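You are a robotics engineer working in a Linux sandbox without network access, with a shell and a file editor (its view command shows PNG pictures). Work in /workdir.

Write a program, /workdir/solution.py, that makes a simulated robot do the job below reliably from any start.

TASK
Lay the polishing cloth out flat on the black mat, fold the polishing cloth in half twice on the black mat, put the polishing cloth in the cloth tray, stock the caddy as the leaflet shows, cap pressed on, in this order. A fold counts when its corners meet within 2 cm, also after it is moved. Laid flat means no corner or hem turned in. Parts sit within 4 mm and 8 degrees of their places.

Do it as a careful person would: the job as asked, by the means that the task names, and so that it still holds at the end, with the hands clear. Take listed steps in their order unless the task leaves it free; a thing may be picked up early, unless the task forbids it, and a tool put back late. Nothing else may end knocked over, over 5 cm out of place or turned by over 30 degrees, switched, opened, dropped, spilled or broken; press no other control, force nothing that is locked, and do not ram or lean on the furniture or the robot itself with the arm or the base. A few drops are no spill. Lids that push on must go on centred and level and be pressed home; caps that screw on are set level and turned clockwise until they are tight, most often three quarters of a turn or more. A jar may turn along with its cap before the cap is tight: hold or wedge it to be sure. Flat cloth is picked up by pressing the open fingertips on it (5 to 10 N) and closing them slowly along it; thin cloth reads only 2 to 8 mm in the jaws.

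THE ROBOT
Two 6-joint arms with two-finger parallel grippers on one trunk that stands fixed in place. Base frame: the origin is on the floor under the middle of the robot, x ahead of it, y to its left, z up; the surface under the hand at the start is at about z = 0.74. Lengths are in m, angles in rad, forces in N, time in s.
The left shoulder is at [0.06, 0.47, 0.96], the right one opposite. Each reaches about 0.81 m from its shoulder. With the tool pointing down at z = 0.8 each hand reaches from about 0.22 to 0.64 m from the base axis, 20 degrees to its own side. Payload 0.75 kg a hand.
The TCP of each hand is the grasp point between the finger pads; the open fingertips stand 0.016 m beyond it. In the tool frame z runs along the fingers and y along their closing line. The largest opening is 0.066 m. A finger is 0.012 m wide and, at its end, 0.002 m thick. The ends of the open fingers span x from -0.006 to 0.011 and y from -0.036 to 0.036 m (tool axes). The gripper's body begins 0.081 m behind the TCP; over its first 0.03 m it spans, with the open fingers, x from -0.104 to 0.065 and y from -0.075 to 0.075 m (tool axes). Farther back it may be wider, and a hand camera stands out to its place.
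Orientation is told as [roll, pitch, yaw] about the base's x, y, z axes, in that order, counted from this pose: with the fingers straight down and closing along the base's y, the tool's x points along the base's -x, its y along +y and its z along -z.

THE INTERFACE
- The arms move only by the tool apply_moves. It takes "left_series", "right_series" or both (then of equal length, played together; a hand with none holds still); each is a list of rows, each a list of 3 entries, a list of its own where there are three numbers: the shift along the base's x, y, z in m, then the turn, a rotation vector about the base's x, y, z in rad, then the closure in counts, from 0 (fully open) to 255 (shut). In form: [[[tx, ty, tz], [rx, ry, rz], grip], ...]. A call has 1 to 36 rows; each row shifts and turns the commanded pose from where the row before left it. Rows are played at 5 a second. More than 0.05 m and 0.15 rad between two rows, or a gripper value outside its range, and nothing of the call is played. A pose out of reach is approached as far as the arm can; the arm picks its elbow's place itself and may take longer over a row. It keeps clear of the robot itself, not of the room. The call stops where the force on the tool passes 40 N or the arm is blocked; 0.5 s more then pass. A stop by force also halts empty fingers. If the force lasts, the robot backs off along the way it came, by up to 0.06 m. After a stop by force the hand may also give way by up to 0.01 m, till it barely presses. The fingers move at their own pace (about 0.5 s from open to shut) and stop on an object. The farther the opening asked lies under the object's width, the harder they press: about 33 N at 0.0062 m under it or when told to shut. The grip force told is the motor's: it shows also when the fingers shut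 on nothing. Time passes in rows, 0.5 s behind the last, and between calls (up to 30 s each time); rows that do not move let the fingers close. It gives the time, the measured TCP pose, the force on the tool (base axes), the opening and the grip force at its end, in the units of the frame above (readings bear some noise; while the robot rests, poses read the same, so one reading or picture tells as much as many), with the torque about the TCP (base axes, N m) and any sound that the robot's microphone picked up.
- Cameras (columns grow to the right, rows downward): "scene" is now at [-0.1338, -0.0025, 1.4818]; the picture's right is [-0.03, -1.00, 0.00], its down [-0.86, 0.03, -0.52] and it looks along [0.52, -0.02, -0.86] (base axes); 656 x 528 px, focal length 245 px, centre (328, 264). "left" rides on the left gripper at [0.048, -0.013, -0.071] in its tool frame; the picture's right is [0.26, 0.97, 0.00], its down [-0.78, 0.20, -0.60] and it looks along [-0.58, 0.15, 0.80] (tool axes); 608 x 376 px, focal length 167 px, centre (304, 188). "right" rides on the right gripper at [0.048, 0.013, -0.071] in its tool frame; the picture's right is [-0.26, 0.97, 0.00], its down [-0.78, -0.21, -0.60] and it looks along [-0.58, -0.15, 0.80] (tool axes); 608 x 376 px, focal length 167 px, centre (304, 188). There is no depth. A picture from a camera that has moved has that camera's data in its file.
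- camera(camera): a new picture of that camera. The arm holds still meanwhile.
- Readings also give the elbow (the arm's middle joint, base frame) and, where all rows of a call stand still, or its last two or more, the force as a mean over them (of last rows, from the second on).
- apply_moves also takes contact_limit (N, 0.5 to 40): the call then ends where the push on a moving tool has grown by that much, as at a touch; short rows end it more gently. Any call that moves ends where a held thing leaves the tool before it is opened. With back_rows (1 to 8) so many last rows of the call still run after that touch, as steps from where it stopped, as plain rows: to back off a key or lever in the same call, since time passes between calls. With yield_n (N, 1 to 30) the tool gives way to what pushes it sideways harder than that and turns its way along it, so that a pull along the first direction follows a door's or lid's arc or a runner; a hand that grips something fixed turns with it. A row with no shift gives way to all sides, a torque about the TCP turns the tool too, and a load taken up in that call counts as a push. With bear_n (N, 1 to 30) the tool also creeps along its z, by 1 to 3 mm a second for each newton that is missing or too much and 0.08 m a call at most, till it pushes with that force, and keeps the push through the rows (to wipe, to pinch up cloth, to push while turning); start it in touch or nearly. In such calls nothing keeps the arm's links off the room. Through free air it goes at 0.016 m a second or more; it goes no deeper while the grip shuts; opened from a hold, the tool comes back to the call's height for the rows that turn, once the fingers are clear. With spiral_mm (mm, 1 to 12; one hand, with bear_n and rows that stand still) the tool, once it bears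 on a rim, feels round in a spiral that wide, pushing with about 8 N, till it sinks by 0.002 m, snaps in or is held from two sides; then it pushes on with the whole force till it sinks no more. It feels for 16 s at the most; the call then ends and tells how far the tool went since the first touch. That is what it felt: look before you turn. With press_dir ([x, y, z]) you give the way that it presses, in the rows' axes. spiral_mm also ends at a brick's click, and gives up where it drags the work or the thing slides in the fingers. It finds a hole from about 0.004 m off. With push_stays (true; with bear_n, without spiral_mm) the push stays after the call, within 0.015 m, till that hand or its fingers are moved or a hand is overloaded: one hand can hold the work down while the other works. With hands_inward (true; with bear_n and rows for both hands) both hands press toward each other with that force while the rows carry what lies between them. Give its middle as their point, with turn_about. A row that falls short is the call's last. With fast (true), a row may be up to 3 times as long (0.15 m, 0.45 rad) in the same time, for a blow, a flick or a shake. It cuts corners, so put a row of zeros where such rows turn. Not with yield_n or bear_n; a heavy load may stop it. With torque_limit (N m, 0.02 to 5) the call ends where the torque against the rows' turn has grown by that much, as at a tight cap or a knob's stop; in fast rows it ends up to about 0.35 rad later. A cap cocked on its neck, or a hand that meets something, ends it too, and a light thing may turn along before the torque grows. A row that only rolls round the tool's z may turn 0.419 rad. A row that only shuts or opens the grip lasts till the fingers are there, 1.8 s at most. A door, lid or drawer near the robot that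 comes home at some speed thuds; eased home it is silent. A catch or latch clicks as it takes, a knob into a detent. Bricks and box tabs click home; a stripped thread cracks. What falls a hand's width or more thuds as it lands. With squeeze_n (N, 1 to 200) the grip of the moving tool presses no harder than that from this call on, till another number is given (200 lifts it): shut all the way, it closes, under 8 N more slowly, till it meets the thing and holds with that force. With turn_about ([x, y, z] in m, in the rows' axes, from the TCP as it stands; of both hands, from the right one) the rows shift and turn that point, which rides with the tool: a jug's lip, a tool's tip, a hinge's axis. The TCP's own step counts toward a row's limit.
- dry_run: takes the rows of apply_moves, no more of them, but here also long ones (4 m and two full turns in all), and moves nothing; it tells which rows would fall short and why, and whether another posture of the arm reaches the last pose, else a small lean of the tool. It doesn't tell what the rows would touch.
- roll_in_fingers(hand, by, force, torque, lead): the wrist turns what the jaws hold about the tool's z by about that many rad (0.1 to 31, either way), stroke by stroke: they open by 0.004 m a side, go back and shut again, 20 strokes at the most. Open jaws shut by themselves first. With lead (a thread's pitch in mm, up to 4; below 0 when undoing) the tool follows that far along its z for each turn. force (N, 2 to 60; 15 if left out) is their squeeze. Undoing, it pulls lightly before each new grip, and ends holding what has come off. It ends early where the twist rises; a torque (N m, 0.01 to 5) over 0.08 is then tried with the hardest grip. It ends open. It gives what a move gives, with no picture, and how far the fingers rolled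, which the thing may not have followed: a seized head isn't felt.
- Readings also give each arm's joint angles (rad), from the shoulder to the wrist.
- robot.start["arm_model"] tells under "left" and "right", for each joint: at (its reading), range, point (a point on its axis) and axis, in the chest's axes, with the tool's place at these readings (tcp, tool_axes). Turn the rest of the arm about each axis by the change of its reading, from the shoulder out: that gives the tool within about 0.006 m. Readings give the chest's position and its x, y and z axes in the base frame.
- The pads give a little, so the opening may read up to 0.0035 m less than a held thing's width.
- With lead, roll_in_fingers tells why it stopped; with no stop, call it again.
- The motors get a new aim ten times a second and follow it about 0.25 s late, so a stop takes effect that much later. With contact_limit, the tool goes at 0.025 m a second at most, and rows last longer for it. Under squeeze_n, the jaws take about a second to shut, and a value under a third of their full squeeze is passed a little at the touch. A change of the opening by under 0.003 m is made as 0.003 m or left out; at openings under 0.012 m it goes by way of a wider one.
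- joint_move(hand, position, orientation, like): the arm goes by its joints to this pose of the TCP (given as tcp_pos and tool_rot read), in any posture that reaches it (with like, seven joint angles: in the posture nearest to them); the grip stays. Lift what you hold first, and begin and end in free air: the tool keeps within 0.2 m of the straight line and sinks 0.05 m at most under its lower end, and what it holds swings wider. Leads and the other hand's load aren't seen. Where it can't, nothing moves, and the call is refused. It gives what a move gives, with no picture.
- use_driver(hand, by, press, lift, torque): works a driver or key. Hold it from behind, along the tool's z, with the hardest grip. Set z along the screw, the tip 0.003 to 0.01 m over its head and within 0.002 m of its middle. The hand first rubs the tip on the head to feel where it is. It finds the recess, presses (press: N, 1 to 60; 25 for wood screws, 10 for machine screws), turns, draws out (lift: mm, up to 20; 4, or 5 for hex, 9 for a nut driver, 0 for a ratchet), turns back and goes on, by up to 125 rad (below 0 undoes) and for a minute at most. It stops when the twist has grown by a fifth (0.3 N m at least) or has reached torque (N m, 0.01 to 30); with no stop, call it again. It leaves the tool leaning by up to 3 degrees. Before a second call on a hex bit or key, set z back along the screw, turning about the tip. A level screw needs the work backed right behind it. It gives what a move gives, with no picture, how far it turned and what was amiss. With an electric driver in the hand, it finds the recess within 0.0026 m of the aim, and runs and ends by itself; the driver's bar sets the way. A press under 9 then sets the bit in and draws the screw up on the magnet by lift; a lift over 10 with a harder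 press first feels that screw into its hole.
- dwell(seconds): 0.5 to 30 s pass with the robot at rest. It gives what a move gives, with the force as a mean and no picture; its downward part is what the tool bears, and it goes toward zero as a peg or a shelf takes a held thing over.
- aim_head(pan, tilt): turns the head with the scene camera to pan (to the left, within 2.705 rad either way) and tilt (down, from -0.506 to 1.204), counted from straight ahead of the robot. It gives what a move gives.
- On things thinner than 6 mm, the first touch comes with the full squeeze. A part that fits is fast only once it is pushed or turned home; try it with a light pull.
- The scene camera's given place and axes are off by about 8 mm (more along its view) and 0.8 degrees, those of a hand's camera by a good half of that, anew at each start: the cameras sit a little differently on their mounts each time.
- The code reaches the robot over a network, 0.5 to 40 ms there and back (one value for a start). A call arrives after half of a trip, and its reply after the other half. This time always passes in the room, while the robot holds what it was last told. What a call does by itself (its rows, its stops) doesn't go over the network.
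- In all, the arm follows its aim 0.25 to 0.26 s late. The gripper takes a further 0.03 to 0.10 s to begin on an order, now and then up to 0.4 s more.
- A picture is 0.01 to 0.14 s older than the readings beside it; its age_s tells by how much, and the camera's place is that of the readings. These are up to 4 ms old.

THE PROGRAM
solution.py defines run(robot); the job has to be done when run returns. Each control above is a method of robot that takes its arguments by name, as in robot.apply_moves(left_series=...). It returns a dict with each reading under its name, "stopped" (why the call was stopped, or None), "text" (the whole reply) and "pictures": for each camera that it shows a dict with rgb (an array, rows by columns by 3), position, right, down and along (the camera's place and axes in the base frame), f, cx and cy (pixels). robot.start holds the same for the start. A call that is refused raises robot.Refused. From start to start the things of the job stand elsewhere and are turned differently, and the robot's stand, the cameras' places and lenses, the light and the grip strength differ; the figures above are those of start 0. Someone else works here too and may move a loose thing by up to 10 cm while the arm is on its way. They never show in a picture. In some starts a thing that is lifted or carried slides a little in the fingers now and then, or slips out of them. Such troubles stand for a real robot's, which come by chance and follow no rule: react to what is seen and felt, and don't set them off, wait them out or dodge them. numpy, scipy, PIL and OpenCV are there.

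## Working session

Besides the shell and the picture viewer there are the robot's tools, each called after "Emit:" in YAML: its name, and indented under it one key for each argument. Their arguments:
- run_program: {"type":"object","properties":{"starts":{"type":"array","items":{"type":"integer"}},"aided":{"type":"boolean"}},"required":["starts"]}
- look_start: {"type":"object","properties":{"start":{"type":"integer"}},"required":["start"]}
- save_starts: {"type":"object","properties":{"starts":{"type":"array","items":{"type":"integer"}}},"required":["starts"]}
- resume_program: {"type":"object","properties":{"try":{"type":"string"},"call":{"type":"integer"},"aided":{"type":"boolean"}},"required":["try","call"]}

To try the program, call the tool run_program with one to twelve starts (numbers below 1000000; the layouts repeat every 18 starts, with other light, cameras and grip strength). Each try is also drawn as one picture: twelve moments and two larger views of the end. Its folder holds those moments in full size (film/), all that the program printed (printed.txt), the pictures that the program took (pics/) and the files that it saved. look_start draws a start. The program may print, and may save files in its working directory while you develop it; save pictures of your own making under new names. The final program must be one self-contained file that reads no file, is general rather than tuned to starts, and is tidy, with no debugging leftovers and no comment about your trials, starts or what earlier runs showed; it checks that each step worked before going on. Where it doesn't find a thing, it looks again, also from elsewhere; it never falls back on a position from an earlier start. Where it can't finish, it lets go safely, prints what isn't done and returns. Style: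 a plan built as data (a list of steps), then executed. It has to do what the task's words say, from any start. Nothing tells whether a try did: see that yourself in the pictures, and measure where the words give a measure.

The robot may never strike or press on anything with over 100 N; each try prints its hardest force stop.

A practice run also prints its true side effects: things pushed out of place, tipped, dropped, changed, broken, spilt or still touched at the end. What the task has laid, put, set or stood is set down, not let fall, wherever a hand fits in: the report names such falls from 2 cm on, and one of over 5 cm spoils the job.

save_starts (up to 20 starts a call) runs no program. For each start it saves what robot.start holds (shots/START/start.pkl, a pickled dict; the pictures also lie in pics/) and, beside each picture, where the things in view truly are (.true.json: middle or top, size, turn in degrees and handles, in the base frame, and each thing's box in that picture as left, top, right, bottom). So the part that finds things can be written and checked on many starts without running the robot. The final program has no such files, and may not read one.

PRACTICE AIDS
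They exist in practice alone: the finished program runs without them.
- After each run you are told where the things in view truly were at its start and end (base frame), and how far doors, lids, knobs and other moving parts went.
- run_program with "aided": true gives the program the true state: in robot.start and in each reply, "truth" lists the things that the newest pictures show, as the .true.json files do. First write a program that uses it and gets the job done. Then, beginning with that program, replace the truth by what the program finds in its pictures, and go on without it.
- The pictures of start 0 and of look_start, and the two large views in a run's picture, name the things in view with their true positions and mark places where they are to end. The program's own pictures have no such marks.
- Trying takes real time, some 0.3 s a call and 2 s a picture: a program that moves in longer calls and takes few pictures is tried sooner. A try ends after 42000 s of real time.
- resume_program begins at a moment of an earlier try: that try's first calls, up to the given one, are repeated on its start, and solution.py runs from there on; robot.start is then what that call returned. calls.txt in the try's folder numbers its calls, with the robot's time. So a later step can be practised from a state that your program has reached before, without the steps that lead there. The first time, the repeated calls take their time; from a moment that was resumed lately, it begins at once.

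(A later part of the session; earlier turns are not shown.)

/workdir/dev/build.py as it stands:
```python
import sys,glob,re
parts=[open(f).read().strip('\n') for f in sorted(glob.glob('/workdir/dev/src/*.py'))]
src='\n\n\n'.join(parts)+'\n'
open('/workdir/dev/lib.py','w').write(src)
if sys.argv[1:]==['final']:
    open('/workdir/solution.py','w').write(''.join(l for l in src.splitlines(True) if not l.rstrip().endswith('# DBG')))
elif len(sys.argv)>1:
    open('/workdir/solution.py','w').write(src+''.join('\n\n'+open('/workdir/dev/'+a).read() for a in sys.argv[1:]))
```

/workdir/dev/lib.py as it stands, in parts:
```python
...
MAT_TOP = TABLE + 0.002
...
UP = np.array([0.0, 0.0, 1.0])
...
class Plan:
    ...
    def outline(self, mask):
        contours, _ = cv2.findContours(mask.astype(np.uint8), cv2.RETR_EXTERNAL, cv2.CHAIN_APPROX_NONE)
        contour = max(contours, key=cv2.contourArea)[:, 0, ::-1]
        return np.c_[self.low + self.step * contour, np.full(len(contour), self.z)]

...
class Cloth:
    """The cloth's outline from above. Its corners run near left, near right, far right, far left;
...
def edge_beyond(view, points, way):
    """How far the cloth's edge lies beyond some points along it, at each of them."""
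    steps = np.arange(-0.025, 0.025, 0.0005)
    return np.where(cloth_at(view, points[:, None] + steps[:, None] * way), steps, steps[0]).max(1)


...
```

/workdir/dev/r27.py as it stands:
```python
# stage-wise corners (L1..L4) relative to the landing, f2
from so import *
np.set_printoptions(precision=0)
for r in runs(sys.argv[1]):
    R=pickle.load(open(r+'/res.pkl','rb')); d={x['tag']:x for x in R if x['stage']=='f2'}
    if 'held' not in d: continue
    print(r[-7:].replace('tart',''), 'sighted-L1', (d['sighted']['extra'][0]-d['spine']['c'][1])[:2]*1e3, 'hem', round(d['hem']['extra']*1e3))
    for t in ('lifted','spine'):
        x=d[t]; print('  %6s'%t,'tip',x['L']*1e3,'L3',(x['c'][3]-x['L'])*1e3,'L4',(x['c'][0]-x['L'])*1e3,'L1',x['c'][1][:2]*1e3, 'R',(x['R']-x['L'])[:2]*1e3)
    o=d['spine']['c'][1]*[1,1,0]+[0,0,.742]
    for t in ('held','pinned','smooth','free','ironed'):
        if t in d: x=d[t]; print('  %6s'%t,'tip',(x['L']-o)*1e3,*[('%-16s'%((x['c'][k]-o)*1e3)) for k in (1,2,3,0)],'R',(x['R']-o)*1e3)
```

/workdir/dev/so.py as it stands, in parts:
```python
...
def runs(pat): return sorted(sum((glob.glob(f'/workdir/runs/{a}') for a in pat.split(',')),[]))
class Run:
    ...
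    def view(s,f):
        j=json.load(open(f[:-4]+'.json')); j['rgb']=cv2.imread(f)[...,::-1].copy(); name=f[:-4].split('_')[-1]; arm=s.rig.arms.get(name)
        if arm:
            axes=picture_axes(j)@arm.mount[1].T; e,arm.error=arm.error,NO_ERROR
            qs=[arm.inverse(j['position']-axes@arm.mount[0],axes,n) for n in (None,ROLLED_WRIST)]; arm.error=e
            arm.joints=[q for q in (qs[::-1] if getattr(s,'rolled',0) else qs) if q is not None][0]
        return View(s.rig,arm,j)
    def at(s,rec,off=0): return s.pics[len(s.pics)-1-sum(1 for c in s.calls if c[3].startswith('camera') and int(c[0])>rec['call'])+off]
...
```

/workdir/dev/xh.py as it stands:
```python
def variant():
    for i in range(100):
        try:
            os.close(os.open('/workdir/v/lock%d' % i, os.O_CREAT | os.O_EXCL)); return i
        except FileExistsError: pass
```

Emit:
run_program:
  starts: [660,661,662,663,664,667,669,670,671,672,673,674]
  aided: true

```text
start 660: the program ran to its end; ended at 491 s after 333 calls; force stops 0; side effects: none; picture: runs/168_start660/film.png
truly, at the start (base frame, m): polishing cloth middle [0.349, 0.283, 0.74], its own corners [[0.189, 0.424, 0.716], [0.208, 0.123, 0.741], [0.51, 0.147, 0.742], [0.481, 0.448, 0.741]], 100% lying open; black mat top [0.455, -0.1, 0.742], turned -90.0 degrees; cloth tray top [0.368, -0.452, 0.744], turned -88.0 degrees; cleaning caddy middle [0.593, 0.322, 0.756], turned -171.0 degrees; dropper bottle middle [0.646, -0.459, 0.78], turned 123.0 degrees; dust blower middle [0.528, -0.578, 0.797], turned 176.0 degrees; swab tube middle [0.45, -0.627, 0.78], turned -31.0 degrees; dropper cap middle [0.686, -0.524, 0.75], turned -96.0 degrees; cloth tray middle [0.368, -0.452, 0.752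], turned -88.0 degrees
truly, at the end (base frame, m): polishing cloth middle [0.371, -0.443, 0.749], its own corners [[0.296, -0.377, 0.751], [0.304, -0.371, 0.745], [0.3, -0.365, 0.748], [0.294, -0.377, 0.749]], 27% lying open; black mat top [0.455, -0.1, 0.742], turned -90.0 degrees; cloth tray top [0.368, -0.452, 0.744], turned -88.0 degrees; cleaning caddy middle [0.593, 0.322, 0.756], turned -171.0 degrees; dropper bottle middle [0.646, -0.459, 0.78], turned 123.0 degrees; dust blower middle [0.528, -0.578, 0.797], turned 176.0 degrees; swab tube middle [0.45, -0.627, 0.78], turned -31.0 degrees; dropper cap middle [0.686, -0.524, 0.75], turned -96.0 degrees; cloth tray middle [0.368, -0.452, 0.752], turned -88.0 degrees
V0 | F-1,5,-3,1 | flat5 | turn@144 8,8 | t0/0 | t0/0 | t-1/9 | dz-2.3 | s0.0 | flap 50 35 | f2@300 x 5 -5 5 y 4 11 0 W15 | dz-0.5 | w9.0 | tray@333 x -4 -10 -8 y 6 -6 -6 W13 | []

start 661: the program ran to its end; ended at 484 s after 338 calls; force stops 0; side effects: none; picture: runs/168_start661/film.png
truly, at the start (base frame, m): polishing cloth middle [0.355, 0.367, 0.74], its own corners [[0.24, 0.557, 0.741], [0.191, 0.264, 0.702], [0.462, 0.185, 0.742], [0.533, 0.479, 0.741]], 100% lying open; black mat top [0.455, -0.05, 0.742], turned -90.0 degrees; cloth tray top [0.408, -0.308, 0.745], turned 87.0 degrees; cleaning caddy middle [0.537, 0.284, 0.756], turned -101.0 degrees; dropper bottle middle [0.512, -0.464, 0.78], turned 158.0 degrees; dust blower middle [0.656, -0.552, 0.797], turned 6.0 degrees; swab tube middle [0.441, -0.505, 0.78], turned -87.0 degrees; dropper cap middle [0.684, -0.435, 0.75], turned 91.0 degrees; cloth tray middle [0.408, -0.308, 0.753], turned 87.0 degrees
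truly, at the end (base frame, m): polishing cloth middle [0.409, -0.316, 0.751], its own corners [[0.348, -0.236, 0.752], [0.352, -0.239, 0.747], [0.35, -0.235, 0.749], [0.343, -0.235, 0.751]], 27% lying open; black mat top [0.455, -0.05, 0.742], turned -90.0 degrees; cloth tray top [0.408, -0.308, 0.745], turned 87.0 degrees; cleaning caddy middle [0.579, 0.275, 0.756], turned -102.0 degrees; dropper bottle middle [0.512, -0.464, 0.78], turned 158.0 degrees; dust blower middle [0.656, -0.552, 0.797], turned 6.0 degrees; swab tube middle [0.441, -0.505, 0.78], turned -87.0 degrees; dropper cap middle [0.684, -0.435, 0.75], turned 91.0 degrees; cloth tray middle [0.408, -0.308, 0.753], turned 87.0 degrees
V0 | hover 0.82 [1, 0, 0] | F3,2,-4,4 | flat4 | turn@151 5,5 | t0/0 | t0/0 | t2/9 | dz-3.5 | s0.0 | flap 45 35 | f2@300 x 4 0 2 y 3 10 -2 W12 | dz-1.3 | w3.2 | tray@338 x -2 -9 -4 y 4 4 3 W11 | []

start 662: the program ran to its end; ended at 514 s after 351 calls; force stops 1, the hardest at 44 N; side effects: none; picture: runs/168_start662/film.png
truly, at the start (base frame, m): polishing cloth middle [0.339, 0.299, 0.74], its own corners [[0.195, 0.463, 0.726], [0.191, 0.161, 0.712], [0.479, 0.142, 0.745], [0.492, 0.444, 0.741]], 100% lying open; black mat top [0.455, -0.05, 0.742], turned -90.0 degrees; cloth tray top [0.373, -0.397, 0.744], turned -94.0 degrees; cleaning caddy middle [0.558, 0.228, 0.757], turned 66.0 degrees; dropper bottle middle [0.442, -0.601, 0.78], turned -68.0 degrees; dust blower middle [0.59, -0.461, 0.797], turned 141.0 degrees; swab tube middle [0.623, -0.374, 0.78], turned 97.0 degrees; dropper cap middle [0.529, -0.528, 0.75], turned -117.0 degrees; cloth tray middle [0.373, -0.397, 0.752], turned -94.0 degrees
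truly, at the end (base frame, m): polishing cloth middle [0.374, -0.394, 0.75], its own corners [[0.31, -0.317, 0.75], [0.309, -0.318, 0.745], [0.309, -0.314, 0.748], [0.307, -0.319, 0.749]], 27% lying open; black mat top [0.455, -0.05, 0.742], turned -90.0 degrees; cloth tray top [0.373, -0.397, 0.744], turned -94.0 degrees; cleaning caddy middle [0.559, 0.265, 0.756], turned 64.0 degrees; dropper bottle middle [0.442, -0.601, 0.78], turned -68.0 degrees; dust blower middle [0.59, -0.461, 0.797], turned 141.0 degrees; swab tube middle [0.623, -0.374, 0.78], turned 97.0 degrees; dropper cap middle [0.529, -0.528, 0.75], turned -117.0 degrees; cloth tray middle [0.373, -0.397, 0.752], turned -94.0 degrees
   [call 69 stopped: stopped in row 12 (left hand): the force on the tool passed its limit at 44 N (the readings are from after the stop); the commanded pose is now the me]
Laying the cloth out again: a hand struck something.
V0 | F-1,1,-4,5 | flat4 | hover 0.81 [1, 0, 0] | turn@156 5,4 | t0/0 | t0/0 | t-2/8 | dz-2.1 | s0.0 | flap 47 35 | f2@315 x 5 -1 5 y 1 5 -1 W9 | dz-2.2 | w10.9 | tray@351 x 0 -2 1 y 4 -1 1 W5 | []

start 663: the program ran to its end; ended at 403 s after 278 calls; force stops 0; side effects: none; picture: runs/168_start663/film.png
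truly, at the start (base frame, m): polishing cloth middle [0.346, 0.282, 0.74], its own corners [[0.213, 0.46, 0.741], [0.192, 0.161, 0.704], [0.47, 0.111, 0.744], [0.513, 0.411, 0.741]], 100% lying open; black mat top [0.455, -0.05, 0.742], turned -90.0 degrees; cloth tray top [0.393, -0.436, 0.744], turned -88.0 degrees; cleaning caddy middle [0.597, 0.25, 0.756], turned 102.0 degrees; dropper bottle middle [0.652, -0.333, 0.78], turned -154.0 degrees; dust blower middle [0.711, -0.5, 0.797], turned -66.0 degrees; swab tube middle [0.629, -0.405, 0.78], turned 26.0 degrees; dropper cap middle [0.553, -0.335, 0.75], turned 77.0 degrees; cloth tray middle [0.393, -0.436, 0.752], turned -88.0 degrees
truly, at the end (base frame, m): polishing cloth middle [0.397, -0.431, 0.749], its own corners [[0.342, -0.354, 0.75], [0.324, -0.355, 0.745], [0.326, -0.353, 0.747], [0.33, -0.358, 0.749]], 26% lying open; black mat top [0.455, -0.05, 0.742], turned -90.0 degrees; cloth tray top [0.393, -0.436, 0.744], turned -88.0 degrees; cleaning caddy middle [0.597, 0.25, 0.756], turned 102.0 degrees; dropper bottle middle [0.652, -0.333, 0.78], turned -154.0 degrees; dust blower middle [0.711, -0.5, 0.797], turned -66.0 degrees; swab tube middle [0.629, -0.405, 0.78], turned 26.0 degrees; dropper cap middle [0.553, -0.335, 0.75], turned 77.0 degrees; cloth tray middle [0.393, -0.436, 0.752], turned -88.0 degrees
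V3 | F0,1,-5,7 | flat4 | turn@128 4,4 | t-4/7 | dz-1.1 | s0.0 | flap 44 35 | f2@242 x 5 -2 4 y 0 -3 -15 W16 | dz-1.9 | w10.9 | tray@278 x 2 6 18 y 2 -3 1 W19 | []

start 664: the program ran to its end; ended at 495 s after 363 calls; force stops 0; side effects: none; picture: runs/168_start664/film.png
truly, at the start (base frame, m): polishing cloth middle [0.349, 0.298, 0.741], its own corners [[0.213, 0.473, 0.741], [0.188, 0.173, 0.714], [0.477, 0.131, 0.744], [0.514, 0.428, 0.741]], 100% lying open; black mat top [0.455, -0.05, 0.742], turned -90.0 degrees; cloth tray top [0.378, -0.414, 0.744], turned -90.0 degrees; cleaning caddy middle [0.566, 0.367, 0.756], turned -122.0 degrees; dropper bottle middle [0.564, -0.343, 0.78], turned -120.0 degrees; dust blower middle [0.555, -0.435, 0.797], turned -102.0 degrees; swab tube middle [0.662, -0.397, 0.78], turned -64.0 degrees; dropper cap middle [0.672, -0.5, 0.75], turned 95.0 degrees; cloth tray middle [0.378, -0.414, 0.752], turned -90.0 degrees
truly, at the end (base frame, m): polishing cloth middle [0.377, -0.411, 0.749], its own corners [[0.31, -0.342, 0.751], [0.299, -0.341, 0.745], [0.301, -0.337, 0.747], [0.304, -0.344, 0.75]], 27% lying open; black mat top [0.455, -0.05, 0.742], turned -90.0 degrees; cloth tray top [0.378, -0.414, 0.744], turned -90.0 degrees; cleaning caddy middle [0.566, 0.367, 0.756], turned -122.0 degrees; dropper bottle middle [0.564, -0.343, 0.78], turned -120.0 degrees; dust blower middle [0.555, -0.435, 0.797], turned -102.0 degrees; swab tube middle [0.662, -0.397, 0.78], turned -64.0 degrees; dropper cap middle [0.672, -0.5, 0.75], turned 95.0 degrees; cloth tray middle [0.378, -0.414, 0.752], turned -90.0 degrees
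V1 | F1,2,-3,6 | flat4 | turn@141 6,5 | t-4/8 | dz-1.5 | s1.0 | t-1/7 | dz-1.2 | s0.0 | flap 45 35 | f2@328 x 7 0 5 y -2 -2 -12 W14 | dz-1.5 | w9.4 | tray@363 x 2 5 11 y 4 -3 -1 W13 | []

start 667: the program ran to its end; ended at 555 s after 371 calls; force stops 0; side effects: none; picture: runs/168_start667/film.png
truly, at the start (base frame, m): polishing cloth middle [0.363, 0.262, 0.742], its own corners [[0.219, 0.43, 0.741], [0.197, 0.129, 0.738], [0.5, 0.102, 0.744], [0.522, 0.401, 0.741]], 100% lying open; black mat top [0.455, -0.05, 0.742], turned -90.0 degrees; cloth tray top [0.397, -0.404, 0.744], turned -90.0 degrees; cleaning caddy middle [0.551, 0.267, 0.756], turned -114.0 degrees; dropper bottle middle [0.555, -0.472, 0.78], turned 18.0 degrees; dust blower middle [0.697, -0.512, 0.797], turned 58.0 degrees; swab tube middle [0.541, -0.601, 0.78], turned 134.0 degrees; dropper cap middle [0.569, -0.357, 0.75], turned -67.0 degrees; cloth tray middle [0.397, -0.404, 0.752], turned -90.0 degrees
truly, at the end (base frame, m): polishing cloth middle [0.401, -0.4, 0.749], its own corners [[0.324, -0.323, 0.755], [0.349, -0.319, 0.745], [0.35, -0.318, 0.747], [0.328, -0.325, 0.745]], 27% lying open; black mat top [0.455, -0.05, 0.742], turned -90.0 degrees; cloth tray top [0.397, -0.404, 0.744], turned -90.0 degrees; cleaning caddy middle [0.551, 0.267, 0.756], turned -114.0 degrees; dropper bottle middle [0.555, -0.472, 0.78], turned 18.0 degrees; dust blower middle [0.697, -0.512, 0.797], turned 58.0 degrees; swab tube middle [0.541, -0.601, 0.78], turned 134.0 degrees; dropper cap middle [0.569, -0.357, 0.75], turned -67.0 degrees; cloth tray middle [0.397, -0.404, 0.752], turned -90.0 degrees
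V1 | F2,0,-4,-2 | F0,-1,2,-8 | F-2,0,-4,1 | flat6 | turn@152 5,5 | t-4/7 | dz-1.7 | s1.0 | t-9/6 | dz-1.7 | s0.0 | flap 43 35 | f2@336 x 3 -14 -10 y 3 22 20 W26 | dz-1.3 | w8.9 | tray@371 x 1 -21 -25 y 1 -6 -4 W28 | []

start 669: the program ran to its end; ended at 474 s after 333 calls; force stops 0; side effects: none; picture: runs/168_start669/film.png
truly, at the start (base frame, m): polishing cloth middle [0.396, 0.272, 0.743], its own corners [[0.224, 0.409, 0.741], [0.261, 0.109, 0.743], [0.56, 0.15, 0.751], [0.527, 0.436, 0.741]], 100% lying open; black mat top [0.455, -0.05, 0.742], turned -90.0 degrees; cloth tray top [0.388, -0.415, 0.744], turned -90.0 degrees; cleaning caddy middle [0.555, 0.283, 0.756], turned -100.0 degrees; dropper bottle middle [0.709, -0.347, 0.78], turned -117.0 degrees; dust blower middle [0.411, -0.589, 0.797], turned 131.0 degrees; swab tube middle [0.656, -0.523, 0.78], turned -160.0 degrees; dropper cap middle [0.55, -0.29, 0.75], turned 29.0 degrees; cloth tray middle [0.388, -0.415, 0.752], turned -90.0 degrees
truly, at the end (base frame, m): polishing cloth middle [0.393, -0.419, 0.749], its own corners [[0.317, -0.345, 0.752], [0.34, -0.342, 0.745], [0.338, -0.339, 0.747], [0.324, -0.339, 0.745]], 27% lying open; black mat top [0.455, -0.05, 0.742], turned -90.0 degrees; cloth tray top [0.388, -0.415, 0.744], turned -90.0 degrees; cleaning caddy middle [0.555, 0.283, 0.756], turned -100.0 degrees; dropper bottle middle [0.709, -0.347, 0.78], turned -117.0 degrees; dust blower middle [0.411, -0.589, 0.797], turned 131.0 degrees; swab tube middle [0.656, -0.523, 0.78], turned -160.0 degrees; dropper cap middle [0.55, -0.29, 0.75], turned 29.0 degrees; cloth tray middle [0.388, -0.415, 0.752], turned -90.0 degrees
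V1 | F-3,2,-3,4 | flat4 | turn@129 2,4 | t-0/6 | dz-2.1 | s1.0 | t-1/6 | dz-1.9 | s0.0 | flap 38 35 | f2@300 x 2 -5 -13 y 3 16 19 W24 | dz-1.4 | w3.2 | tray@333 x -2 -16 -23 y 3 3 -3 W24 | []

start 670: the program ran to its end; ended at 464 s after 334 calls; force stops 0; side effects: none; picture: runs/168_start670/film.png
truly, at the start (base frame, m): polishing cloth middle [0.359, 0.364, 0.74], its own corners [[0.184, 0.476, 0.708], [0.245, 0.184, 0.741], [0.538, 0.256, 0.742], [0.463, 0.548, 0.741]], 100% lying open; black mat top [0.455, -0.05, 0.742], turned -90.0 degrees; cloth tray top [0.405, -0.406, 0.744], turned -100.0 degrees; cleaning caddy middle [0.551, 0.295, 0.756], turned 95.0 degrees; dropper bottle middle [0.582, -0.495, 0.78], turned 120.0 degrees; dust blower middle [0.616, -0.421, 0.797], turned -32.0 degrees; swab tube middle [0.551, -0.568, 0.78], turned 48.0 degrees; dropper cap middle [0.608, -0.346, 0.75], turned 62.0 degrees; cloth tray middle [0.405, -0.406, 0.752], turned -100.0 degrees
truly, at the end (base frame, m): polishing cloth middle [0.406, -0.415, 0.749], its own corners [[0.349, -0.328, 0.748], [0.369, -0.322, 0.745], [0.369, -0.317, 0.748], [0.356, -0.33, 0.748]], 28% lying open; black mat top [0.455, -0.05, 0.742], turned -90.0 degrees; cloth tray top [0.405, -0.406, 0.744], turned -100.0 degrees; cleaning caddy middle [0.591, 0.296, 0.756], turned 95.0 degrees; dropper bottle middle [0.582, -0.495, 0.78], turned 120.0 degrees; dust blower middle [0.616, -0.421, 0.797], turned -32.0 degrees; swab tube middle [0.551, -0.568, 0.78], turned 48.0 degrees; dropper cap middle [0.608, -0.346, 0.75], turned 62.0 degrees; cloth tray middle [0.405, -0.406, 0.752], turned -100.0 degrees
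V3 | hover 0.78 [0, 0, 0] | F-2,-2,-1,4 | F-5,-3,-8,8 | F-1,-4,-7,5 | flat6 | turn@180 10,9 | t-3/8 | dz-1.9 | s0.0 | flap 44 35 | f2@297 x 8 -6 -1 y 2 12 15 W17 | dz-0.9 | w3.2 | tray@334 x 0 -13 -20 y 5 -8 -6 W23 | []

start 671: the program ran to its end; ended at 431 s after 306 calls; force stops 0; side effects: none; picture: runs/168_start671/film.png
truly, at the start (base frame, m): polishing cloth middle [0.409, 0.319, 0.741], its own corners [[0.254, 0.477, 0.741], [0.251, 0.175, 0.741], [0.555, 0.167, 0.742], [0.558, 0.467, 0.741]], 100% lying open; black mat top [0.455, -0.05, 0.742], turned -90.0 degrees; cloth tray top [0.38, -0.397, 0.744], turned -94.0 degrees; cleaning caddy middle [0.594, 0.324, 0.756], turned 98.0 degrees; dropper bottle middle [0.705, -0.269, 0.78], turned 14.0 degrees; dust blower middle [0.714, -0.375, 0.797], turned 174.0 degrees; swab tube middle [0.567, -0.531, 0.78], turned 108.0 degrees; dropper cap middle [0.612, -0.306, 0.75], turned 33.0 degrees; cloth tray middle [0.38, -0.397, 0.752], turned -94.0 degrees
truly, at the end (base frame, m): polishing cloth middle [0.376, -0.391, 0.749], its own corners [[0.308, -0.327, 0.751], [0.312, -0.304, 0.745], [0.311, -0.303, 0.747], [0.305, -0.325, 0.749]], 28% lying open; black mat top [0.455, -0.05, 0.742], turned -90.0 degrees; cloth tray top [0.38, -0.397, 0.744], turned -94.0 degrees; cleaning caddy middle [0.635, 0.33, 0.756], turned 98.0 degrees; dropper bottle middle [0.705, -0.269, 0.78], turned 14.0 degrees; dust blower middle [0.714, -0.375, 0.797], turned 174.0 degrees; swab tube middle [0.567, -0.531, 0.78], turned 108.0 degrees; dropper cap middle [0.612, -0.306, 0.75], turned 33.0 degrees; cloth tray middle [0.38, -0.397, 0.752], turned -94.0 degrees
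V2 | hover 0.73 [0, 1, 0] | F1,-1,0,3 | flat4 | turn@154 6,2 | t-4/7 | dz-2.5 | s0.0 | flap 48 35 | f2@270 x 3 -14 -14 y 1 4 -3 W18 | dz-1.5 | w3.9 | tray@306 x -1 -7 -4 y 1 -21 -23 W25 | []

start 672: the program ran to its end; ended at 407 s after 284 calls; force stops 0; side effects: none; picture: runs/168_start672/film.png
truly, at the start (base frame, m): polishing cloth middle [0.333, 0.284, 0.739], its own corners [[0.195, 0.444, 0.712], [0.194, 0.141, 0.707], [0.476, 0.131, 0.744], [0.481, 0.433, 0.741]], 100% lying open; black mat top [0.455, -0.05, 0.742], turned -90.0 degrees; cloth tray top [0.365, -0.395, 0.744], turned -90.0 degrees; cleaning caddy middle [0.591, 0.314, 0.756], turned 40.0 degrees; dropper bottle middle [0.611, -0.399, 0.78], turned -141.0 degrees; dust blower middle [0.501, -0.579, 0.797], turned -57.0 degrees; swab tube middle [0.602, -0.299, 0.78], turned -66.0 degrees; dropper cap middle [0.647, -0.464, 0.75], turned -48.0 degrees; cloth tray middle [0.365, -0.395, 0.752], turned -90.0 degrees
truly, at the end (base frame, m): polishing cloth middle [0.366, -0.398, 0.749], its own corners [[0.302, -0.321, 0.761], [0.3, -0.325, 0.745], [0.299, -0.321, 0.747], [0.303, -0.316, 0.749]], 26% lying open; black mat top [0.455, -0.05, 0.742], turned -90.0 degrees; cloth tray top [0.365, -0.395, 0.744], turned -90.0 degrees; cleaning caddy middle [0.591, 0.314, 0.756], turned 40.0 degrees; dropper bottle middle [0.611, -0.399, 0.78], turned -141.0 degrees; dust blower middle [0.501, -0.579, 0.797], turned -57.0 degrees; swab tube middle [0.602, -0.299, 0.78], turned -66.0 degrees; dropper cap middle [0.647, -0.464, 0.75], turned -48.0 degrees; cloth tray middle [0.365, -0.395, 0.752], turned -90.0 degrees
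V2 | F1,-1,-3,7 | flat4 | turn@131 4,4 | t0/8 | dz-1.6 | s0.0 | flap 49 35 | f2@247 x 3 4 3 y 2 -1 -5 W13 | dz-1.6 | w3.1 | tray@284 x -1 3 2 y 4 9 4 W17 | []

start 673: the program ran to its end; ended at 430 s after 307 calls; force stops 0; side effects: none; picture: runs/168_start673/film.png
truly, at the start (base frame, m): polishing cloth middle [0.383, 0.274, 0.742], its own corners [[0.263, 0.46, 0.741], [0.201, 0.164, 0.74], [0.495, 0.096, 0.744], [0.547, 0.388, 0.775]], 100% lying open; black mat top [0.455, -0.05, 0.742], turned -90.0 degrees; cloth tray top [0.373, -0.416, 0.744], turned -93.0 degrees; cleaning caddy middle [0.571, 0.316, 0.756], turned 100.0 degrees; dropper bottle middle [0.59, -0.338, 0.78], turned 133.0 degrees; dust blower middle [0.572, -0.589, 0.797], turned -32.0 degrees; swab tube middle [0.599, -0.509, 0.78], turned -102.0 degrees; dropper cap middle [0.652, -0.345, 0.75], turned -81.0 degrees; cloth tray middle [0.373, -0.416, 0.752], turned -93.0 degrees
truly, at the end (base frame, m): polishing cloth middle [0.375, -0.413, 0.749], its own corners [[0.31, -0.338, 0.75], [0.307, -0.341, 0.745], [0.307, -0.338, 0.747], [0.305, -0.335, 0.748]], 25% lying open; black mat top [0.455, -0.05, 0.742], turned -90.0 degrees; cloth tray top [0.373, -0.416, 0.744], turned -93.0 degrees; cleaning caddy middle [0.571, 0.316, 0.756], turned 100.0 degrees; dropper bottle middle [0.59, -0.338, 0.78], turned 133.0 degrees; dust blower middle [0.572, -0.589, 0.797], turned -32.0 degrees; swab tube middle [0.599, -0.509, 0.78], turned -102.0 degrees; dropper cap middle [0.652, -0.345, 0.75], turned -81.0 degrees; cloth tray middle [0.373, -0.416, 0.752], turned -93.0 degrees
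V3 | F2,1,-7,0 | F-1,-2,-5,4 | F-2,-3,-5,8 | flat6 | turn@154 9,7 | t-1/8 | dz-0.3 | s0.0 | flap 46 35 | f2@269 x 5 6 9 y 2 4 -10 W14 | dz-0.8 | w5.5 | tray@307 x 0 -2 3 y 3 6 3 W7 | []

start 674: the program ran to its end; ended at 616 s after 409 calls; force stops 0; side effects: none; picture: runs/168_start674/film.png
truly, at the start (base frame, m): polishing cloth middle [0.363, 0.347, 0.741], its own corners [[0.224, 0.52, 0.741], [0.193, 0.219, 0.736], [0.493, 0.181, 0.742], [0.525, 0.482, 0.741]], 100% lying open; black mat top [0.455, -0.05, 0.742], turned -90.0 degrees; cloth tray top [0.375, -0.396, 0.744], turned -87.0 degrees; cleaning caddy middle [0.609, 0.339, 0.756], turned 52.0 degrees; dropper bottle middle [0.566, -0.418, 0.78], turned 56.0 degrees; dust blower middle [0.505, -0.565, 0.797], turned -72.0 degrees; swab tube middle [0.727, -0.376, 0.78], turned 8.0 degrees; dropper cap middle [0.556, -0.346, 0.75], turned 36.0 degrees; cloth tray middle [0.375, -0.396, 0.752], turned -87.0 degrees
truly, at the end (base frame, m): polishing cloth middle [0.383, -0.4, 0.749], its own corners [[0.315, -0.321, 0.75], [0.331, -0.317, 0.745], [0.333, -0.316, 0.746], [0.323, -0.315, 0.748]], 27% lying open; black mat top [0.455, -0.05, 0.742], turned -90.0 degrees; cloth tray top [0.375, -0.396, 0.744], turned -87.0 degrees; cleaning caddy middle [0.609, 0.339, 0.756], turned 52.0 degrees; dropper bottle middle [0.566, -0.418, 0.78], turned 56.0 degrees; dust blower middle [0.505, -0.565, 0.797], turned -72.0 degrees; swab tube middle [0.727, -0.376, 0.78], turned 8.0 degrees; dropper cap middle [0.556, -0.346, 0.75], turned 36.0 degrees; cloth tray middle [0.375, -0.396, 0.752], turned -87.0 degrees
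V2 | N2,-2,-40,4 | N-2,-2,-38,6 | N0,5,-29,-14 | SHAKE | N-29,-1,-14,-31 | F-11,-3,-10,-4 | F-4,0,-7,-2 | F-5,-3,0,-1 | flat12 | turn@252 4,3 | t2/10 | dz-1.7 | s0.0 | flap 45 35 | f2@371 x 4 0 -3 y 0 10 10 W13 | dz-1.2 | w3.1 | tray@409 x 2 -8 -16 y 1 2 -4 W19 | []
```

```bash
cd /workdir; python3 dev/r32.py '168*' 2>/dev/null; python3 dev/r20.py y '168*' | cut -c5-; python3 dev/r16.py '168*'; cd dev; python3 r27.py '168*667,168*670,168*663,168*671' | grep -v lifted
```

```text
660    2   -1    9   40   39    6   -5   50   35   42   33   45   31   40   41   50   30
661    2    2    9   41   42    5   -1   45   35   44   29   39   25   40   45   42   33
662    2   -2    8   40   39    5   -0   47   35   46   26   44   31   41   39   47   33
663    1   -4    7   30   42    4    1   44   35   44   24   41   22   36   38   41   26
664    2   -1    7   41   39    1    1   45   35   46   20   38   21   36   38   42   28
667    2   -9    6   23   49   15   -0   43   35   30   35   37   29   32   53   36   51
669    2   -1    6   34   48    4   -4   38   35   28   38   32   23   29   50   21   53
670    1   -3    8   32   42   10   -2   44   35   36   31   38   34   33   43   38   46
671    1   -4    7   40   39    4    4   48   35   49   26   40   28   40   41   40   34
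672    1    0    8   41   41    4   -2   49   35   46   29   32   33   47   36   46   32
673    1   -1    8   35   44    9   -2   46   35   45   33   41   27   45   41   48   27
674    1    2   10   42   40    4    1   45   35   42   36   32   34   41   49   38   49
       n aside room cmdx cmdy d43x d43y  hdx  hdy  t3x  t3y  t4x  t4y  e3x  e3y  e4x  e4y
mn     2   -2    8   37   42    6   -1   45   35   42   30   38   28   38   43   41   37
sd   0.5  2.7  1.2  5.5  3.3  3.6  2.4  3.0  0.0  6.3  5.0  4.2  4.4  5.1  5.2  7.3  9.6
e3x -0.4  0.5  0.6  0.6 -0.5 -0.3  0.1  0.8  nan  0.8 -0.2  0.2  0.4  1.0 -0.6  0.8 -0.6
e3y  0.3 -0.3 -0.1 -0.5  0.7  0.5 -0.1 -0.6  nan -0.8  0.8 -0.4  0.1 -0.6  1.0 -0.7  0.9
e4x -0.2  0.2  0.6  0.4 -0.6 -0.0  0.0  0.9  nan  0.8 -0.4  0.6  0.3  0.8 -0.7  1.0 -0.8
e4y  0.1 -0.3 -0.2 -0.4  0.6  0.4 -0.1 -0.6  nan -0.8  0.7 -0.6  0.3 -0.6  0.9 -0.8  1.0
660     1     2     5    -1     1    -5   -31   -32    -1    -1    -5   -31    -1    -0    19     1    16    -0     4
661     1    -1     3     2    -3   -12   -27   -27    -2    -2    -8   -34    -2     1    31     3     8     0     2
662    -1     0     3    -2    -6    -6   -32   -29    -4    -4    -6   -34    -0     0    29    -1     4    -3     1
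663     2     1     3    -4    -6   -16   -22   -23    -3    -3    -9   -39    -1     1    24     0    12     4    -9
664    -2     1     3    -1    -6   -18   -21   -21    -5    -5    -1   -40    -1    -2    19     0    16     3    -6
667    -1     0    -8    -9    -2   -18   -32   -32    -4    -4    -6   -34     0    -0    16    -1    35    -2    19
669     1    -0    -4    -1    -2   -15   -30   -30    -4    -4    -3   -36    -1    -1    17     1    37     3    16
670    -3     0     2    -3    -5    -8   -33   -32    -3    -3    -1   -36     1    -3    26    -3    16    -2    12
671     1     2     1    -4    -5   -14   -26   -27    -1    -1    -3   -35    -0     2    28    -2     7    -2     0
672    -1     1     3     0    -7    -8   -31   -31    -4    -4   -14   -35    -2     1    24     6    21    12    -4
673    -0    -1    -0    -1    -2   -10   -32   -30     2     2    -6   -36    -0     2    30    -2     4    -1    -4
674     2    -0     1     2     2    -6   -35   -35    -3    -3     0   -38    -0     1    30    -3    18    -1    10
      yaw hNear mouth aside mvArc mvGrp  flap flap2  hFar  rFar mvLow  goal  miss lowFl flapH drift   top   low   ERR
     -0.1   0.5   1.0  -2.0  -3.4 -11.4 -29.3 -29.0  -2.7  -2.7  -5.1 -35.6  -0.6   0.1  24.4   0.0  16.2   0.8   3.5
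      1.5   0.9   3.4   2.7   2.9   4.6   4.2   3.9   1.7   1.7   3.8   2.3   0.8   1.5   5.2   2.3  10.4   3.9   8.7
     0.05 -0.30 -0.72 -0.34  0.51 -0.01 -0.61 -0.67 -0.27 -0.27  0.38  0.36  0.44 -0.42 -0.35 -0.29  0.69 -0.39  1.00
660  -3   3  10 -11   5   4 |   0   0  -0   1  -1   1 |  -7   3 -10   8   2  -1 |  -9   6   0  -2   6   4 |   9
661  -1   2   2 -12   4   3 |   1  -0   2   1   1   0 |   1   4  -4   6  -1  -0 |   1   6  -0  -5   4   3 |   3
662  -0   2   6  -6   5   1 |  -0  -1   0   0   0   0 |  -2  -0  -4   3  -1  -0 |  -2   0   2  -3   4   1 |  11
663  -2  -9   6 -12   5  -0 |   0  -1   0   0  -1   1 |  -0  -2  -1   0  -2  -3 |  -1 -11   5 -12   2  -2 |  11
664  -1  -6   5 -10   7  -2 |   0   1   0  -0   0   0 |  -2  -2  -2   4  -3   0 |  -3  -7   3  -6   4  -2 |   9
667 -13  20   4  -2   3   3 |  -0   0   0   1  -1  -1 |   6   3  -2   5  -1  -3 |  -8  23   2   4   1  -1 |   9
669 -10  16  -8   3   2   3 |   1   1  -0   1   0   0 |   6   2   1   2   1  -1 |  -3  18  -7   6   3   2 |   3
670  -8  12   5   3   8   2 |  -1  -0  -1  -0   0   0 |  -4   1  -4   4  -3  -1 | -14  13   0   7   5   1 |   3
671 -15  -0   0  -7   3   1 |   1   0   0   0   0   0 |  -9   1  -2   4  -2   0 | -23   1  -1  -3   1   1 |   4
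672   2  -4  -1  -4   3   2 |   1   0  -1  -0  -1  -0 |   2   1  -3   5   2  -1 |   5  -3  -5   1   4   1 |   3
673   5  -4   3 -14   5   2 |   0   0  -0  -0   1   0 |  -2   4  -5   9  -3  -2 |   3  -0  -2  -5   3   0 |   6
674  -4  10  -3  -0   4   0 |   0   0   0   0   0   0 |   1   3  -3   8  -3  -2 |  -2  13  -6   8   1  -2 |   3
f2: top-low, L4-L3, L2-L1 | pick | tow | tray | w
[-4.1  3.5  2.4 -6.   4.5  1.6  0.3 -0.  -0.   0.3 -0.2  0.1 -0.9  1.5 -3.3  4.8 -1.2 -1.  -4.8  5.  -0.9 -0.8  3.1  0.6  6.2]
[6.  8.7 4.6 5.7 1.7 1.6 0.7 0.5 0.7 0.5 0.7 0.5 4.4 2.  2.6 2.3 1.8 1.  7.4 9.8 3.5 5.9 1.5 1.9 3.2]
663 sighted-L1 [7. 7.] hem 0
   spine tip [336.  -3. 762.] L3 [-45.  22.   5.] L4 [-42.  21.   4.] L1 [558.  57.] R [  5. -85.]
    held tip [-36. -41.  16.] [1. 1. 1.]       [5. 2. 3.]       [ -1. -12.  31.] [  4. -20.  28.] R [ -23. -124.   16.]
  pinned tip [-36. -41.   9.] [1. 2. 1.]       [5. 3. 3.]       [ -2. -12.  26.] [  3. -20.  20.] R [ -57. -183.  141.]
  smooth tip [-36. -40.   9.] [1. 2. 1.]       [5. 2. 4.]       [ -2. -11.  26.] [  3. -19.  21.] R [ -37. -126.    7.]
    free tip [-43.   1.  45.] [1. 2. 1.]       [5. 3. 4.]       [-1. -1.  5.]    [  5. -15.   6.] R [ -37. -126.    7.]
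  ironed tip [-24. -15.  17.] [-2.  5.  1.]    [3. 5. 3.]       [-4.  2.  5.]    [  2. -11.   6.] R [ -37. -126.    7.]
667 sighted-L1 [7. 5.] hem -1
   spine tip [324. -10. 763.] L3 [-30.  36.  25.] L4 [-37.  30. -10.] L1 [555.  45.] R [  2. -73.]
    held tip [-36. -31.  15.] [11. -0.  1.]    [13.  2.  4.]    [-10.   4.  43.] [  7. -36.  45.] R [ -20. -103.   16.]
  pinned tip [-37. -30.   6.] [11.  1.  1.]    [13.  4.  4.]    [-11.   5.  35.] [  6. -35.  36.] R [ -55. -161.  143.]
  smooth tip [-39. -32.   6.] [ 9. -3.  1.]    [11. -1.  4.]    [-13.   3.  35.] [  5. -37.  35.] R [ -42. -118.    7.]
    free tip [-40.   8.  48.] [ 9. -4.  1.]    [11. -1.  3.]    [-6. 18.  2.]    [ 5.  9. 18.]    R [ -42. -118.    8.]
  ironed tip [-21.  -8.  15.] [ 6. -2.  1.]    [9. 1. 3.]       [-7. 20.  1.]    [-5. 20.  4.]    R [ -42. -118.    7.]
670 sighted-L1 [10.  1.] hem -3
   spine tip [317.   2. 762.] L3 [-34.  32.  10.] L4 [-36.  35.  -5.] L1 [559.  37.] R [  0. -82.]
    held tip [-33. -32.  16.] [ 8. -3.  1.]    [16. -1.  3.]    [-3. -5. 41.]    [ 10. -11.  38.] R [ -31. -115.   15.]
  pinned tip [-35. -33.   8.] [ 8. -3.  1.]    [15. -1.  3.]    [-6. -5. 32.]    [ 6. -9. 26.]    R [ -68. -173.  140.]
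  smooth tip [-36. -35.   8.] [ 7. -6.  1.]    [15. -4.  3.]    [-7. -7. 32.]    [  6. -11.  27.] R [ -42. -116.    8.]
    free tip [-44.   6.  44.] [ 6. -6.  1.]    [14. -4.  4.]    [-1.  5.  4.]    [ 9. -1.  6.]    R [ -42. -116.    8.]
  ironed tip [-18. -10.  20.] [ 5. -5.  1.]    [13. -3.  4.]    [-1.  7.  4.]    [ 4. 10.  5.]    R [ -42. -116.    8.]
671 sighted-L1 [5. 3.] hem -1
   spine tip [331.  -1. 760.] L3 [-49.  25.   6.] L4 [-40.  27.   5.] L1 [561.  56.] R [  2. -86.]
    held tip [-42. -35.  16.] [12.  2.  1.]    [15.  3.  3.]    [-8. -0. 20.]    [ -4. -13.  30.] R [ -23. -120.   14.]
  pinned tip [-41. -36.  10.] [13.  0.  1.]    [16.  2.  3.]    [-9. -1. 14.]    [-5. -9. 19.]    R [ -61. -178.  142.]
  smooth tip [-41. -37.  10.] [14. -2.  1.]    [17. -1.  3.]    [-7. -2. 15.]    [ -4. -12.  20.] R [ -47. -119.    8.]
    free tip [-46.   6.  46.] [13. -2.  1.]    [16. -1.  3.]    [-3.  2.  6.]    [-1. -9.  6.]    R [ -47. -119.    8.]
  ironed tip [-29. -12.  16.] [12. -1.  1.]    [15.  0.  3.]    [-2.  3.  4.]    [-1. -4.  8.]    R [ -47. -119.    8.]
```

```bash
cd /workdir/dev; cat > r38.py <<'EOF'
# pooled predictors, incl. offline head measures and left-camera far edge
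from so import *
import itertools
rows=[]; names=[]
for r in runs(sys.argv[1]):
    R=Run(r); d={x['tag']:x for x in R.res if x['stage']=='f2'}
    if 'held' not in d or 'end' not in d: continue
    al=d['front']['extra'][3]; out=np.cross(UP,al); U=np.array([al,out,UP]).T*1e3; c=lambda t:d[t]['c'][[1,2,3,0]]@U; L=lambda t:d[t]['L']@U
    goal=L('held')-c('held')[:2].mean(0); e=c('end')[2:]-c('end')[:2].mean(0)-goal
    cl=Cloth(R.view(R.at(d['sighted'],-1)),R.room,MAT_TOP+.004); near=cl.corners[0]@U-L('sighted'); o=cl.outline@U-L('sighted')
    hem=lambda a:o[np.abs(o[:,0]-a)<3,1].max()
    R.rolled=1; v=R.view(R.at(d['hem'])); s=d['sighted']['extra'][0]; corner=s+(d['spine']['extra'][3]-s)@out*out
    lx=np.median(edge_beyond(v,corner-np.outer(np.arange(.006,.024,.002),out),al))*1e3+corner@U[:,0]-c('held')[:2,0].mean()
    b=d['before']['extra']@U
    f=dict(ex=e[:,0].mean(),ey=e[:,1].mean(),hx=-near[0],hy=near[1],h70=hem(70),h110=hem(110),RL=L('spine')[1]-(d['spine']['R']@U)[1],aside=d['front']['extra'][0]*1e3,flare=b[0,1]-(d['front']['extra'][2]@U)[1],
           mv=near[1]+L('sighted')[1]-b[0,1],far=(cl.corners[3]@U-L('sighted'))[1],t3x=(L('spine')-c('spine')[2])[0],t3y=(c('spine')[2]-L('spine'))[1],t3z=(c('spine')[2]-L('spine'))[2],t4x=(L('spine')-c('spine')[3])[0],t4y=(c('spine')[3]-L('spine'))[1],
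           rx=s@U[:,0]-c('held')[:2,0].mean(),lx=lx)
    rows.append(list(f.values())); print(R.name[-3:],' '.join('%4.0f'%v for v in rows[-1]))
N=list(f); a=np.array(rows); print('   ',' '.join('%4s'%v[:4] for v in N)); print('mn ',' '.join('%4.0f'%v for v in a.mean(0))); print('sd ',' '.join('%4.1f'%v for v in a.std(0)))
for k in range(2):
    print(N[k],'',' '.join('%4.1f'%v for v in np.corrcoef(a.T)[k]))
    for cols in (range(2,11),range(2,16)):
        res=[]
        for s in itertools.combinations(cols,2):
            A=np.c_[a[:,s]-a[:,s].mean(0),np.ones(len(a))]; w=np.linalg.lstsq(A,a[:,k],rcond=None)[0]; res.append(((A@w-a[:,k]).std().round(1),[N[i] for i in s],w.round(2).tolist()))
        print('   ',*sorted(res)[:2])
EOF
python3 r38.py '164*,167*,168*'
```

```text
609   29   43    8   18   35   40   90   -6   -2  -20   53   34   16   18   12   11   -1    1
610   46   36   34   26   39   47   91   -1    1  -16   54   49   24    4   49   27   -2   -4
612   39   41   34   31   40   48   82   -5   -1  -10   48   43   30    4   44   34    9   11
613   43   39   31   32   39   45   87   -2   -3   -7   48   44   28   15   45   33    2    2
614   36   36   31   25   33   37   87   -6   -1  -14   55   44   27    7   38   27    5   12
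615   46   41   47   33   40   52   83   -2   -1   -8   55   48   35   -4   49   37    7    5
616   44   33   31   26   36   44   89    1   -3  -13   40   42   28   11   47   28    1    2
622   42   39   29   33   40   49   78   -4   -2   -8   53   44   29   11   39   25    6    1
623   41   40   28   25   33   34   83   -3   -6  -12   50   44   27    7   39   26    6    5
625   39   46   30   26   40   44   89   -1   -1  -15   50   47   23   22   51   20    2    3
629   39   37   27   31   35   43   84   -1   -4   -7   49   42   31    8   35   29    1   10
648   32   34   24   26   42   48   84  -13   -1  -15   51   34   29    8   23   23    5    7
649   38   36   28   28   34   43   83   -1    0  -13   51   41   28    5   39   27    4    4
650   39   33   31   27   38   43   82   -3   -5  -10   53   41   29    5   40   24    9   15
655   52   31   44   26   41   48   86    1   -1  -14   52   50   24    7   51   30    9    3
657   46   34   30   38   37   40   88   -5   -2   -1   44   43   32    5   39   37   -1    0
658   44   40   29   40   35   41   82   -1    1   -2   51   42   35    7   35   42    5    5
660   45   36   40   25   36   42   89   -1   -5  -11   43   42   33    7   45   31    4   -0
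661   41   39   32   26   39   46   81    2   -4  -12   52   44   29    8   39   25    4    1
662   44   36   34   32   41   49   88   -2   -3   -6   50   46   26   11   44   31    3   -1
663   39   32   30   23   37   41   85   -4   -3  -16   59   44   24    5   41   22    4    6
664   39   33   31   22   44   48   83   -1   -2  -18   53   46   20   11   38   21    7    5
667   34   52   28   28   38   49   73   -9    8  -23   61   30   35   25   37   29   -5   -2
669   25   51   17   34   37   48   82   -1    2  -10   51   28   38   18   32   23    3    2
670   35   44   29   33   41   49   82   -3   -3   -6   47   36   31   10   38   34   -2   -0
671   40   37   35   25   37   44   86   -4   -1  -15   55   49   26    6   40   28   -9   -3
672   47   34   38   30   43   48   82    0   -3  -10   52   46   29    0   32   33    4    4
673   47   34   33   32   39   46   80   -1   -2   -8   56   45   33    8   41   27    5    5
674   39   49   31   35   38   45   86    2   -2   -5   51   42   36    8   32   34    3    1
      ex   ey   hx   hy  h70 h110   RL asid flar   mv  far  t3x  t3y  t3z  t4x  t4y   rx   lx
mn    40   39   31   29   38   45   84   -3   -2  -11   51   42   29    9   39   28    3    3
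sd   5.5  5.6  7.0  4.9  2.8  3.9  3.9  3.2  2.6  5.0  4.4  5.2  4.8  6.0  7.9  6.1  4.0  4.3
ex   1.0 -0.6  0.8  0.2  0.2  0.1  0.2  0.5 -0.3  0.4 -0.2  0.8  0.0 -0.5  0.7  0.5  0.2 -0.1
    (np.float64(3.1), ['hx', 'RL'], [0.63, 0.25, 40.35]) (np.float64(3.1), ['hx', 'aside'], [0.57, 0.42, 40.35])
    (np.float64(2.6), ['t3x', 't4y'], [0.78, 0.33, 40.35]) (np.float64(2.7), ['hx', 't3x'], [0.36, 0.52, 40.35])
ey  -0.6  1.0 -0.4  0.3 -0.1  0.2 -0.3 -0.1  0.5 -0.0  0.1 -0.6  0.4  0.6 -0.2  0.0 -0.3 -0.3
    (np.float64(4.5), ['hx', 'flare'], [-0.25, 1.02, 38.52]) (np.float64(4.5), ['hy', 'mv'], [1.34, -1.16, 38.52])
    (np.float64(3.6), ['t3y', 't3z'], [0.6, 0.6, 38.52]) (np.float64(4.1), ['hy', 't3z'], [0.45, 0.6, 38.52])
```

```bash
cd /workdir/dev; cat > x68.py <<'EOF'
def main(robot):
    for c in ('right', 'left'): robot.camera(camera=c)
EOF
python3 - <<'EOF'
from so import *
for r in runs('168*,164*625,167*655'):
    R=Run(r); d={x['tag']:x for x in R.res if x['stage']=='f2'}; k=d['lifted']['call']; print(R.name,k+1,[c[3][:12] for c in R.calls[k-1:k+2]])
EOF
cd ..; python3 dev/build.py dbg.py xh.py xc.py x68.py
```

```text
164_625 220 ['camera', 'apply_moves', 'camera']
167_655 202 ['camera', 'apply_moves', 'camera']
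168_660 227 ['camera', 'apply_moves', 'camera']
168_661 229 ['camera', 'apply_moves', 'camera']
168_662 236 ['camera', 'apply_moves', 'camera']
168_663 168 ['camera', 'apply_moves', 'camera']
168_664 251 ['camera', 'apply_moves', 'camera']
168_667 256 ['camera', 'apply_moves', 'camera']
168_669 230 ['camera', 'apply_moves', 'camera']
168_670 228 ['camera', 'apply_moves', 'camera']
168_671 199 ['camera', 'apply_moves', 'camera']
168_672 176 ['camera', 'apply_moves', 'camera']
168_673 200 ['camera', 'apply_moves', 'camera']
168_674 298 ['camera', 'apply_moves', 'camera']
```

Emit:
resume_program:
  try: "runs/168_start663"
  call: 168
  aided: true

```text
start 663: the program ran to its end; ended at 247 s after 2 calls; force stops 0; side effects: lens cloth is still touched; picture: runs/169_start663/film.png
truly, at the start (base frame, m): polishing cloth middle [0.346, 0.282, 0.74], its own corners [[0.213, 0.46, 0.741], [0.192, 0.161, 0.704], [0.47, 0.111, 0.744], [0.513, 0.411, 0.741]], 100% lying open; black mat top [0.455, -0.05, 0.742], turned -90.0 degrees; cloth tray top [0.393, -0.436, 0.744], turned -88.0 degrees; cleaning caddy middle [0.597, 0.25, 0.756], turned 102.0 degrees; dropper bottle middle [0.652, -0.333, 0.78], turned -154.0 degrees; dust blower middle [0.711, -0.5, 0.797], turned -66.0 degrees; swab tube middle [0.629, -0.405, 0.78], turned 26.0 degrees; dropper cap middle [0.553, -0.335, 0.75], turned 77.0 degrees; cloth tray middle [0.393, -0.436, 0.752], turned -88.0 degrees
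truly, at the end (base frame, m): polishing cloth middle [0.423, -0.027, 0.748], its own corners [[0.289, 0.023, 0.769], [0.547, 0.066, 0.743], [0.551, 0.067, 0.746], [0.287, 0.026, 0.771]], 49% lying open; black mat top [0.455, -0.05, 0.742], turned -90.0 degrees; cloth tray top [0.393, -0.436, 0.744], turned -88.0 degrees; cleaning caddy middle [0.597, 0.25, 0.756], turned 102.0 degrees; dropper bottle middle [0.652, -0.333, 0.78], turned -154.0 degrees; dust blower middle [0.711, -0.5, 0.797], turned -66.0 degrees; swab tube middle [0.629, -0.405, 0.78], turned 26.0 degrees; cloth tray middle [0.393, -0.436, 0.752], turned -88.0 degrees
```

Emit:
resume_program:
  try: "runs/168_start667"
  call: 256
  aided: true

```text
start 667: the program ran to its end; ended at 373 s after 2 calls; force stops 0; side effects: lens cloth is still touched; picture: runs/170_start667/film.png
truly, at the start (base frame, m): polishing cloth middle [0.363, 0.262, 0.742], its own corners [[0.219, 0.43, 0.741], [0.197, 0.129, 0.738], [0.5, 0.102, 0.744], [0.522, 0.401, 0.741]], 100% lying open; black mat top [0.455, -0.05, 0.742], turned -90.0 degrees; cloth tray top [0.397, -0.404, 0.744], turned -90.0 degrees; cleaning caddy middle [0.551, 0.267, 0.756], turned -114.0 degrees; dropper bottle middle [0.555, -0.472, 0.78], turned 18.0 degrees; dust blower middle [0.697, -0.512, 0.797], turned 58.0 degrees; swab tube middle [0.541, -0.601, 0.78], turned 134.0 degrees; dropper cap middle [0.569, -0.357, 0.75], turned -67.0 degrees; cloth tray middle [0.397, -0.404, 0.752], turned -90.0 degrees
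truly, at the end (base frame, m): polishing cloth middle [0.425, -0.031, 0.747], its own corners [[0.287, 0.016, 0.765], [0.565, 0.046, 0.743], [0.568, 0.049, 0.746], [0.287, 0.027, 0.785]], 48% lying open; black mat top [0.455, -0.05, 0.742], turned -90.0 degrees; cloth tray top [0.397, -0.404, 0.744], turned -90.0 degrees; cleaning caddy middle [0.551, 0.267, 0.756], turned -114.0 degrees; dust blower middle [0.697, -0.512, 0.797], turned 58.0 degrees; swab tube middle [0.541, -0.601, 0.78], turned 134.0 degrees; cloth tray middle [0.397, -0.404, 0.752], turned -90.0 degrees
```

Emit:
resume_program:
  try: "runs/168_start674"
  call: 298
  aided: true

```text
start 674: the program ran to its end; ended at 471 s after 2 calls; force stops 0; side effects: lens cloth is still touched; picture: runs/171_start674/film.png
truly, at the start (base frame, m): polishing cloth middle [0.363, 0.347, 0.741], its own corners [[0.224, 0.52, 0.741], [0.193, 0.219, 0.736], [0.493, 0.181, 0.742], [0.525, 0.482, 0.741]], 100% lying open; black mat top [0.455, -0.05, 0.742], turned -90.0 degrees; cloth tray top [0.375, -0.396, 0.744], turned -87.0 degrees; cleaning caddy middle [0.609, 0.339, 0.756], turned 52.0 degrees; dropper bottle middle [0.566, -0.418, 0.78], turned 56.0 degrees; dust blower middle [0.505, -0.565, 0.797], turned -72.0 degrees; swab tube middle [0.727, -0.376, 0.78], turned 8.0 degrees; dropper cap middle [0.556, -0.346, 0.75], turned 36.0 degrees; cloth tray middle [0.375, -0.396, 0.752], turned -87.0 degrees
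truly, at the end (base frame, m): polishing cloth middle [0.432, -0.032, 0.747], its own corners [[0.307, 0.029, 0.769], [0.565, 0.053, 0.743], [0.569, 0.053, 0.744], [0.295, 0.028, 0.771]], 50% lying open; black mat top [0.455, -0.05, 0.742], turned -90.0 degrees; cloth tray top [0.375, -0.396, 0.744], turned -87.0 degrees; cleaning caddy middle [0.609, 0.339, 0.756], turned 52.0 degrees; dropper bottle middle [0.566, -0.418, 0.78], turned 56.0 degrees; dust blower middle [0.505, -0.565, 0.797], turned -72.0 degrees; swab tube middle [0.727, -0.376, 0.78], turned 8.0 degrees; cloth tray middle [0.375, -0.396, 0.752], turned -87.0 degrees
```

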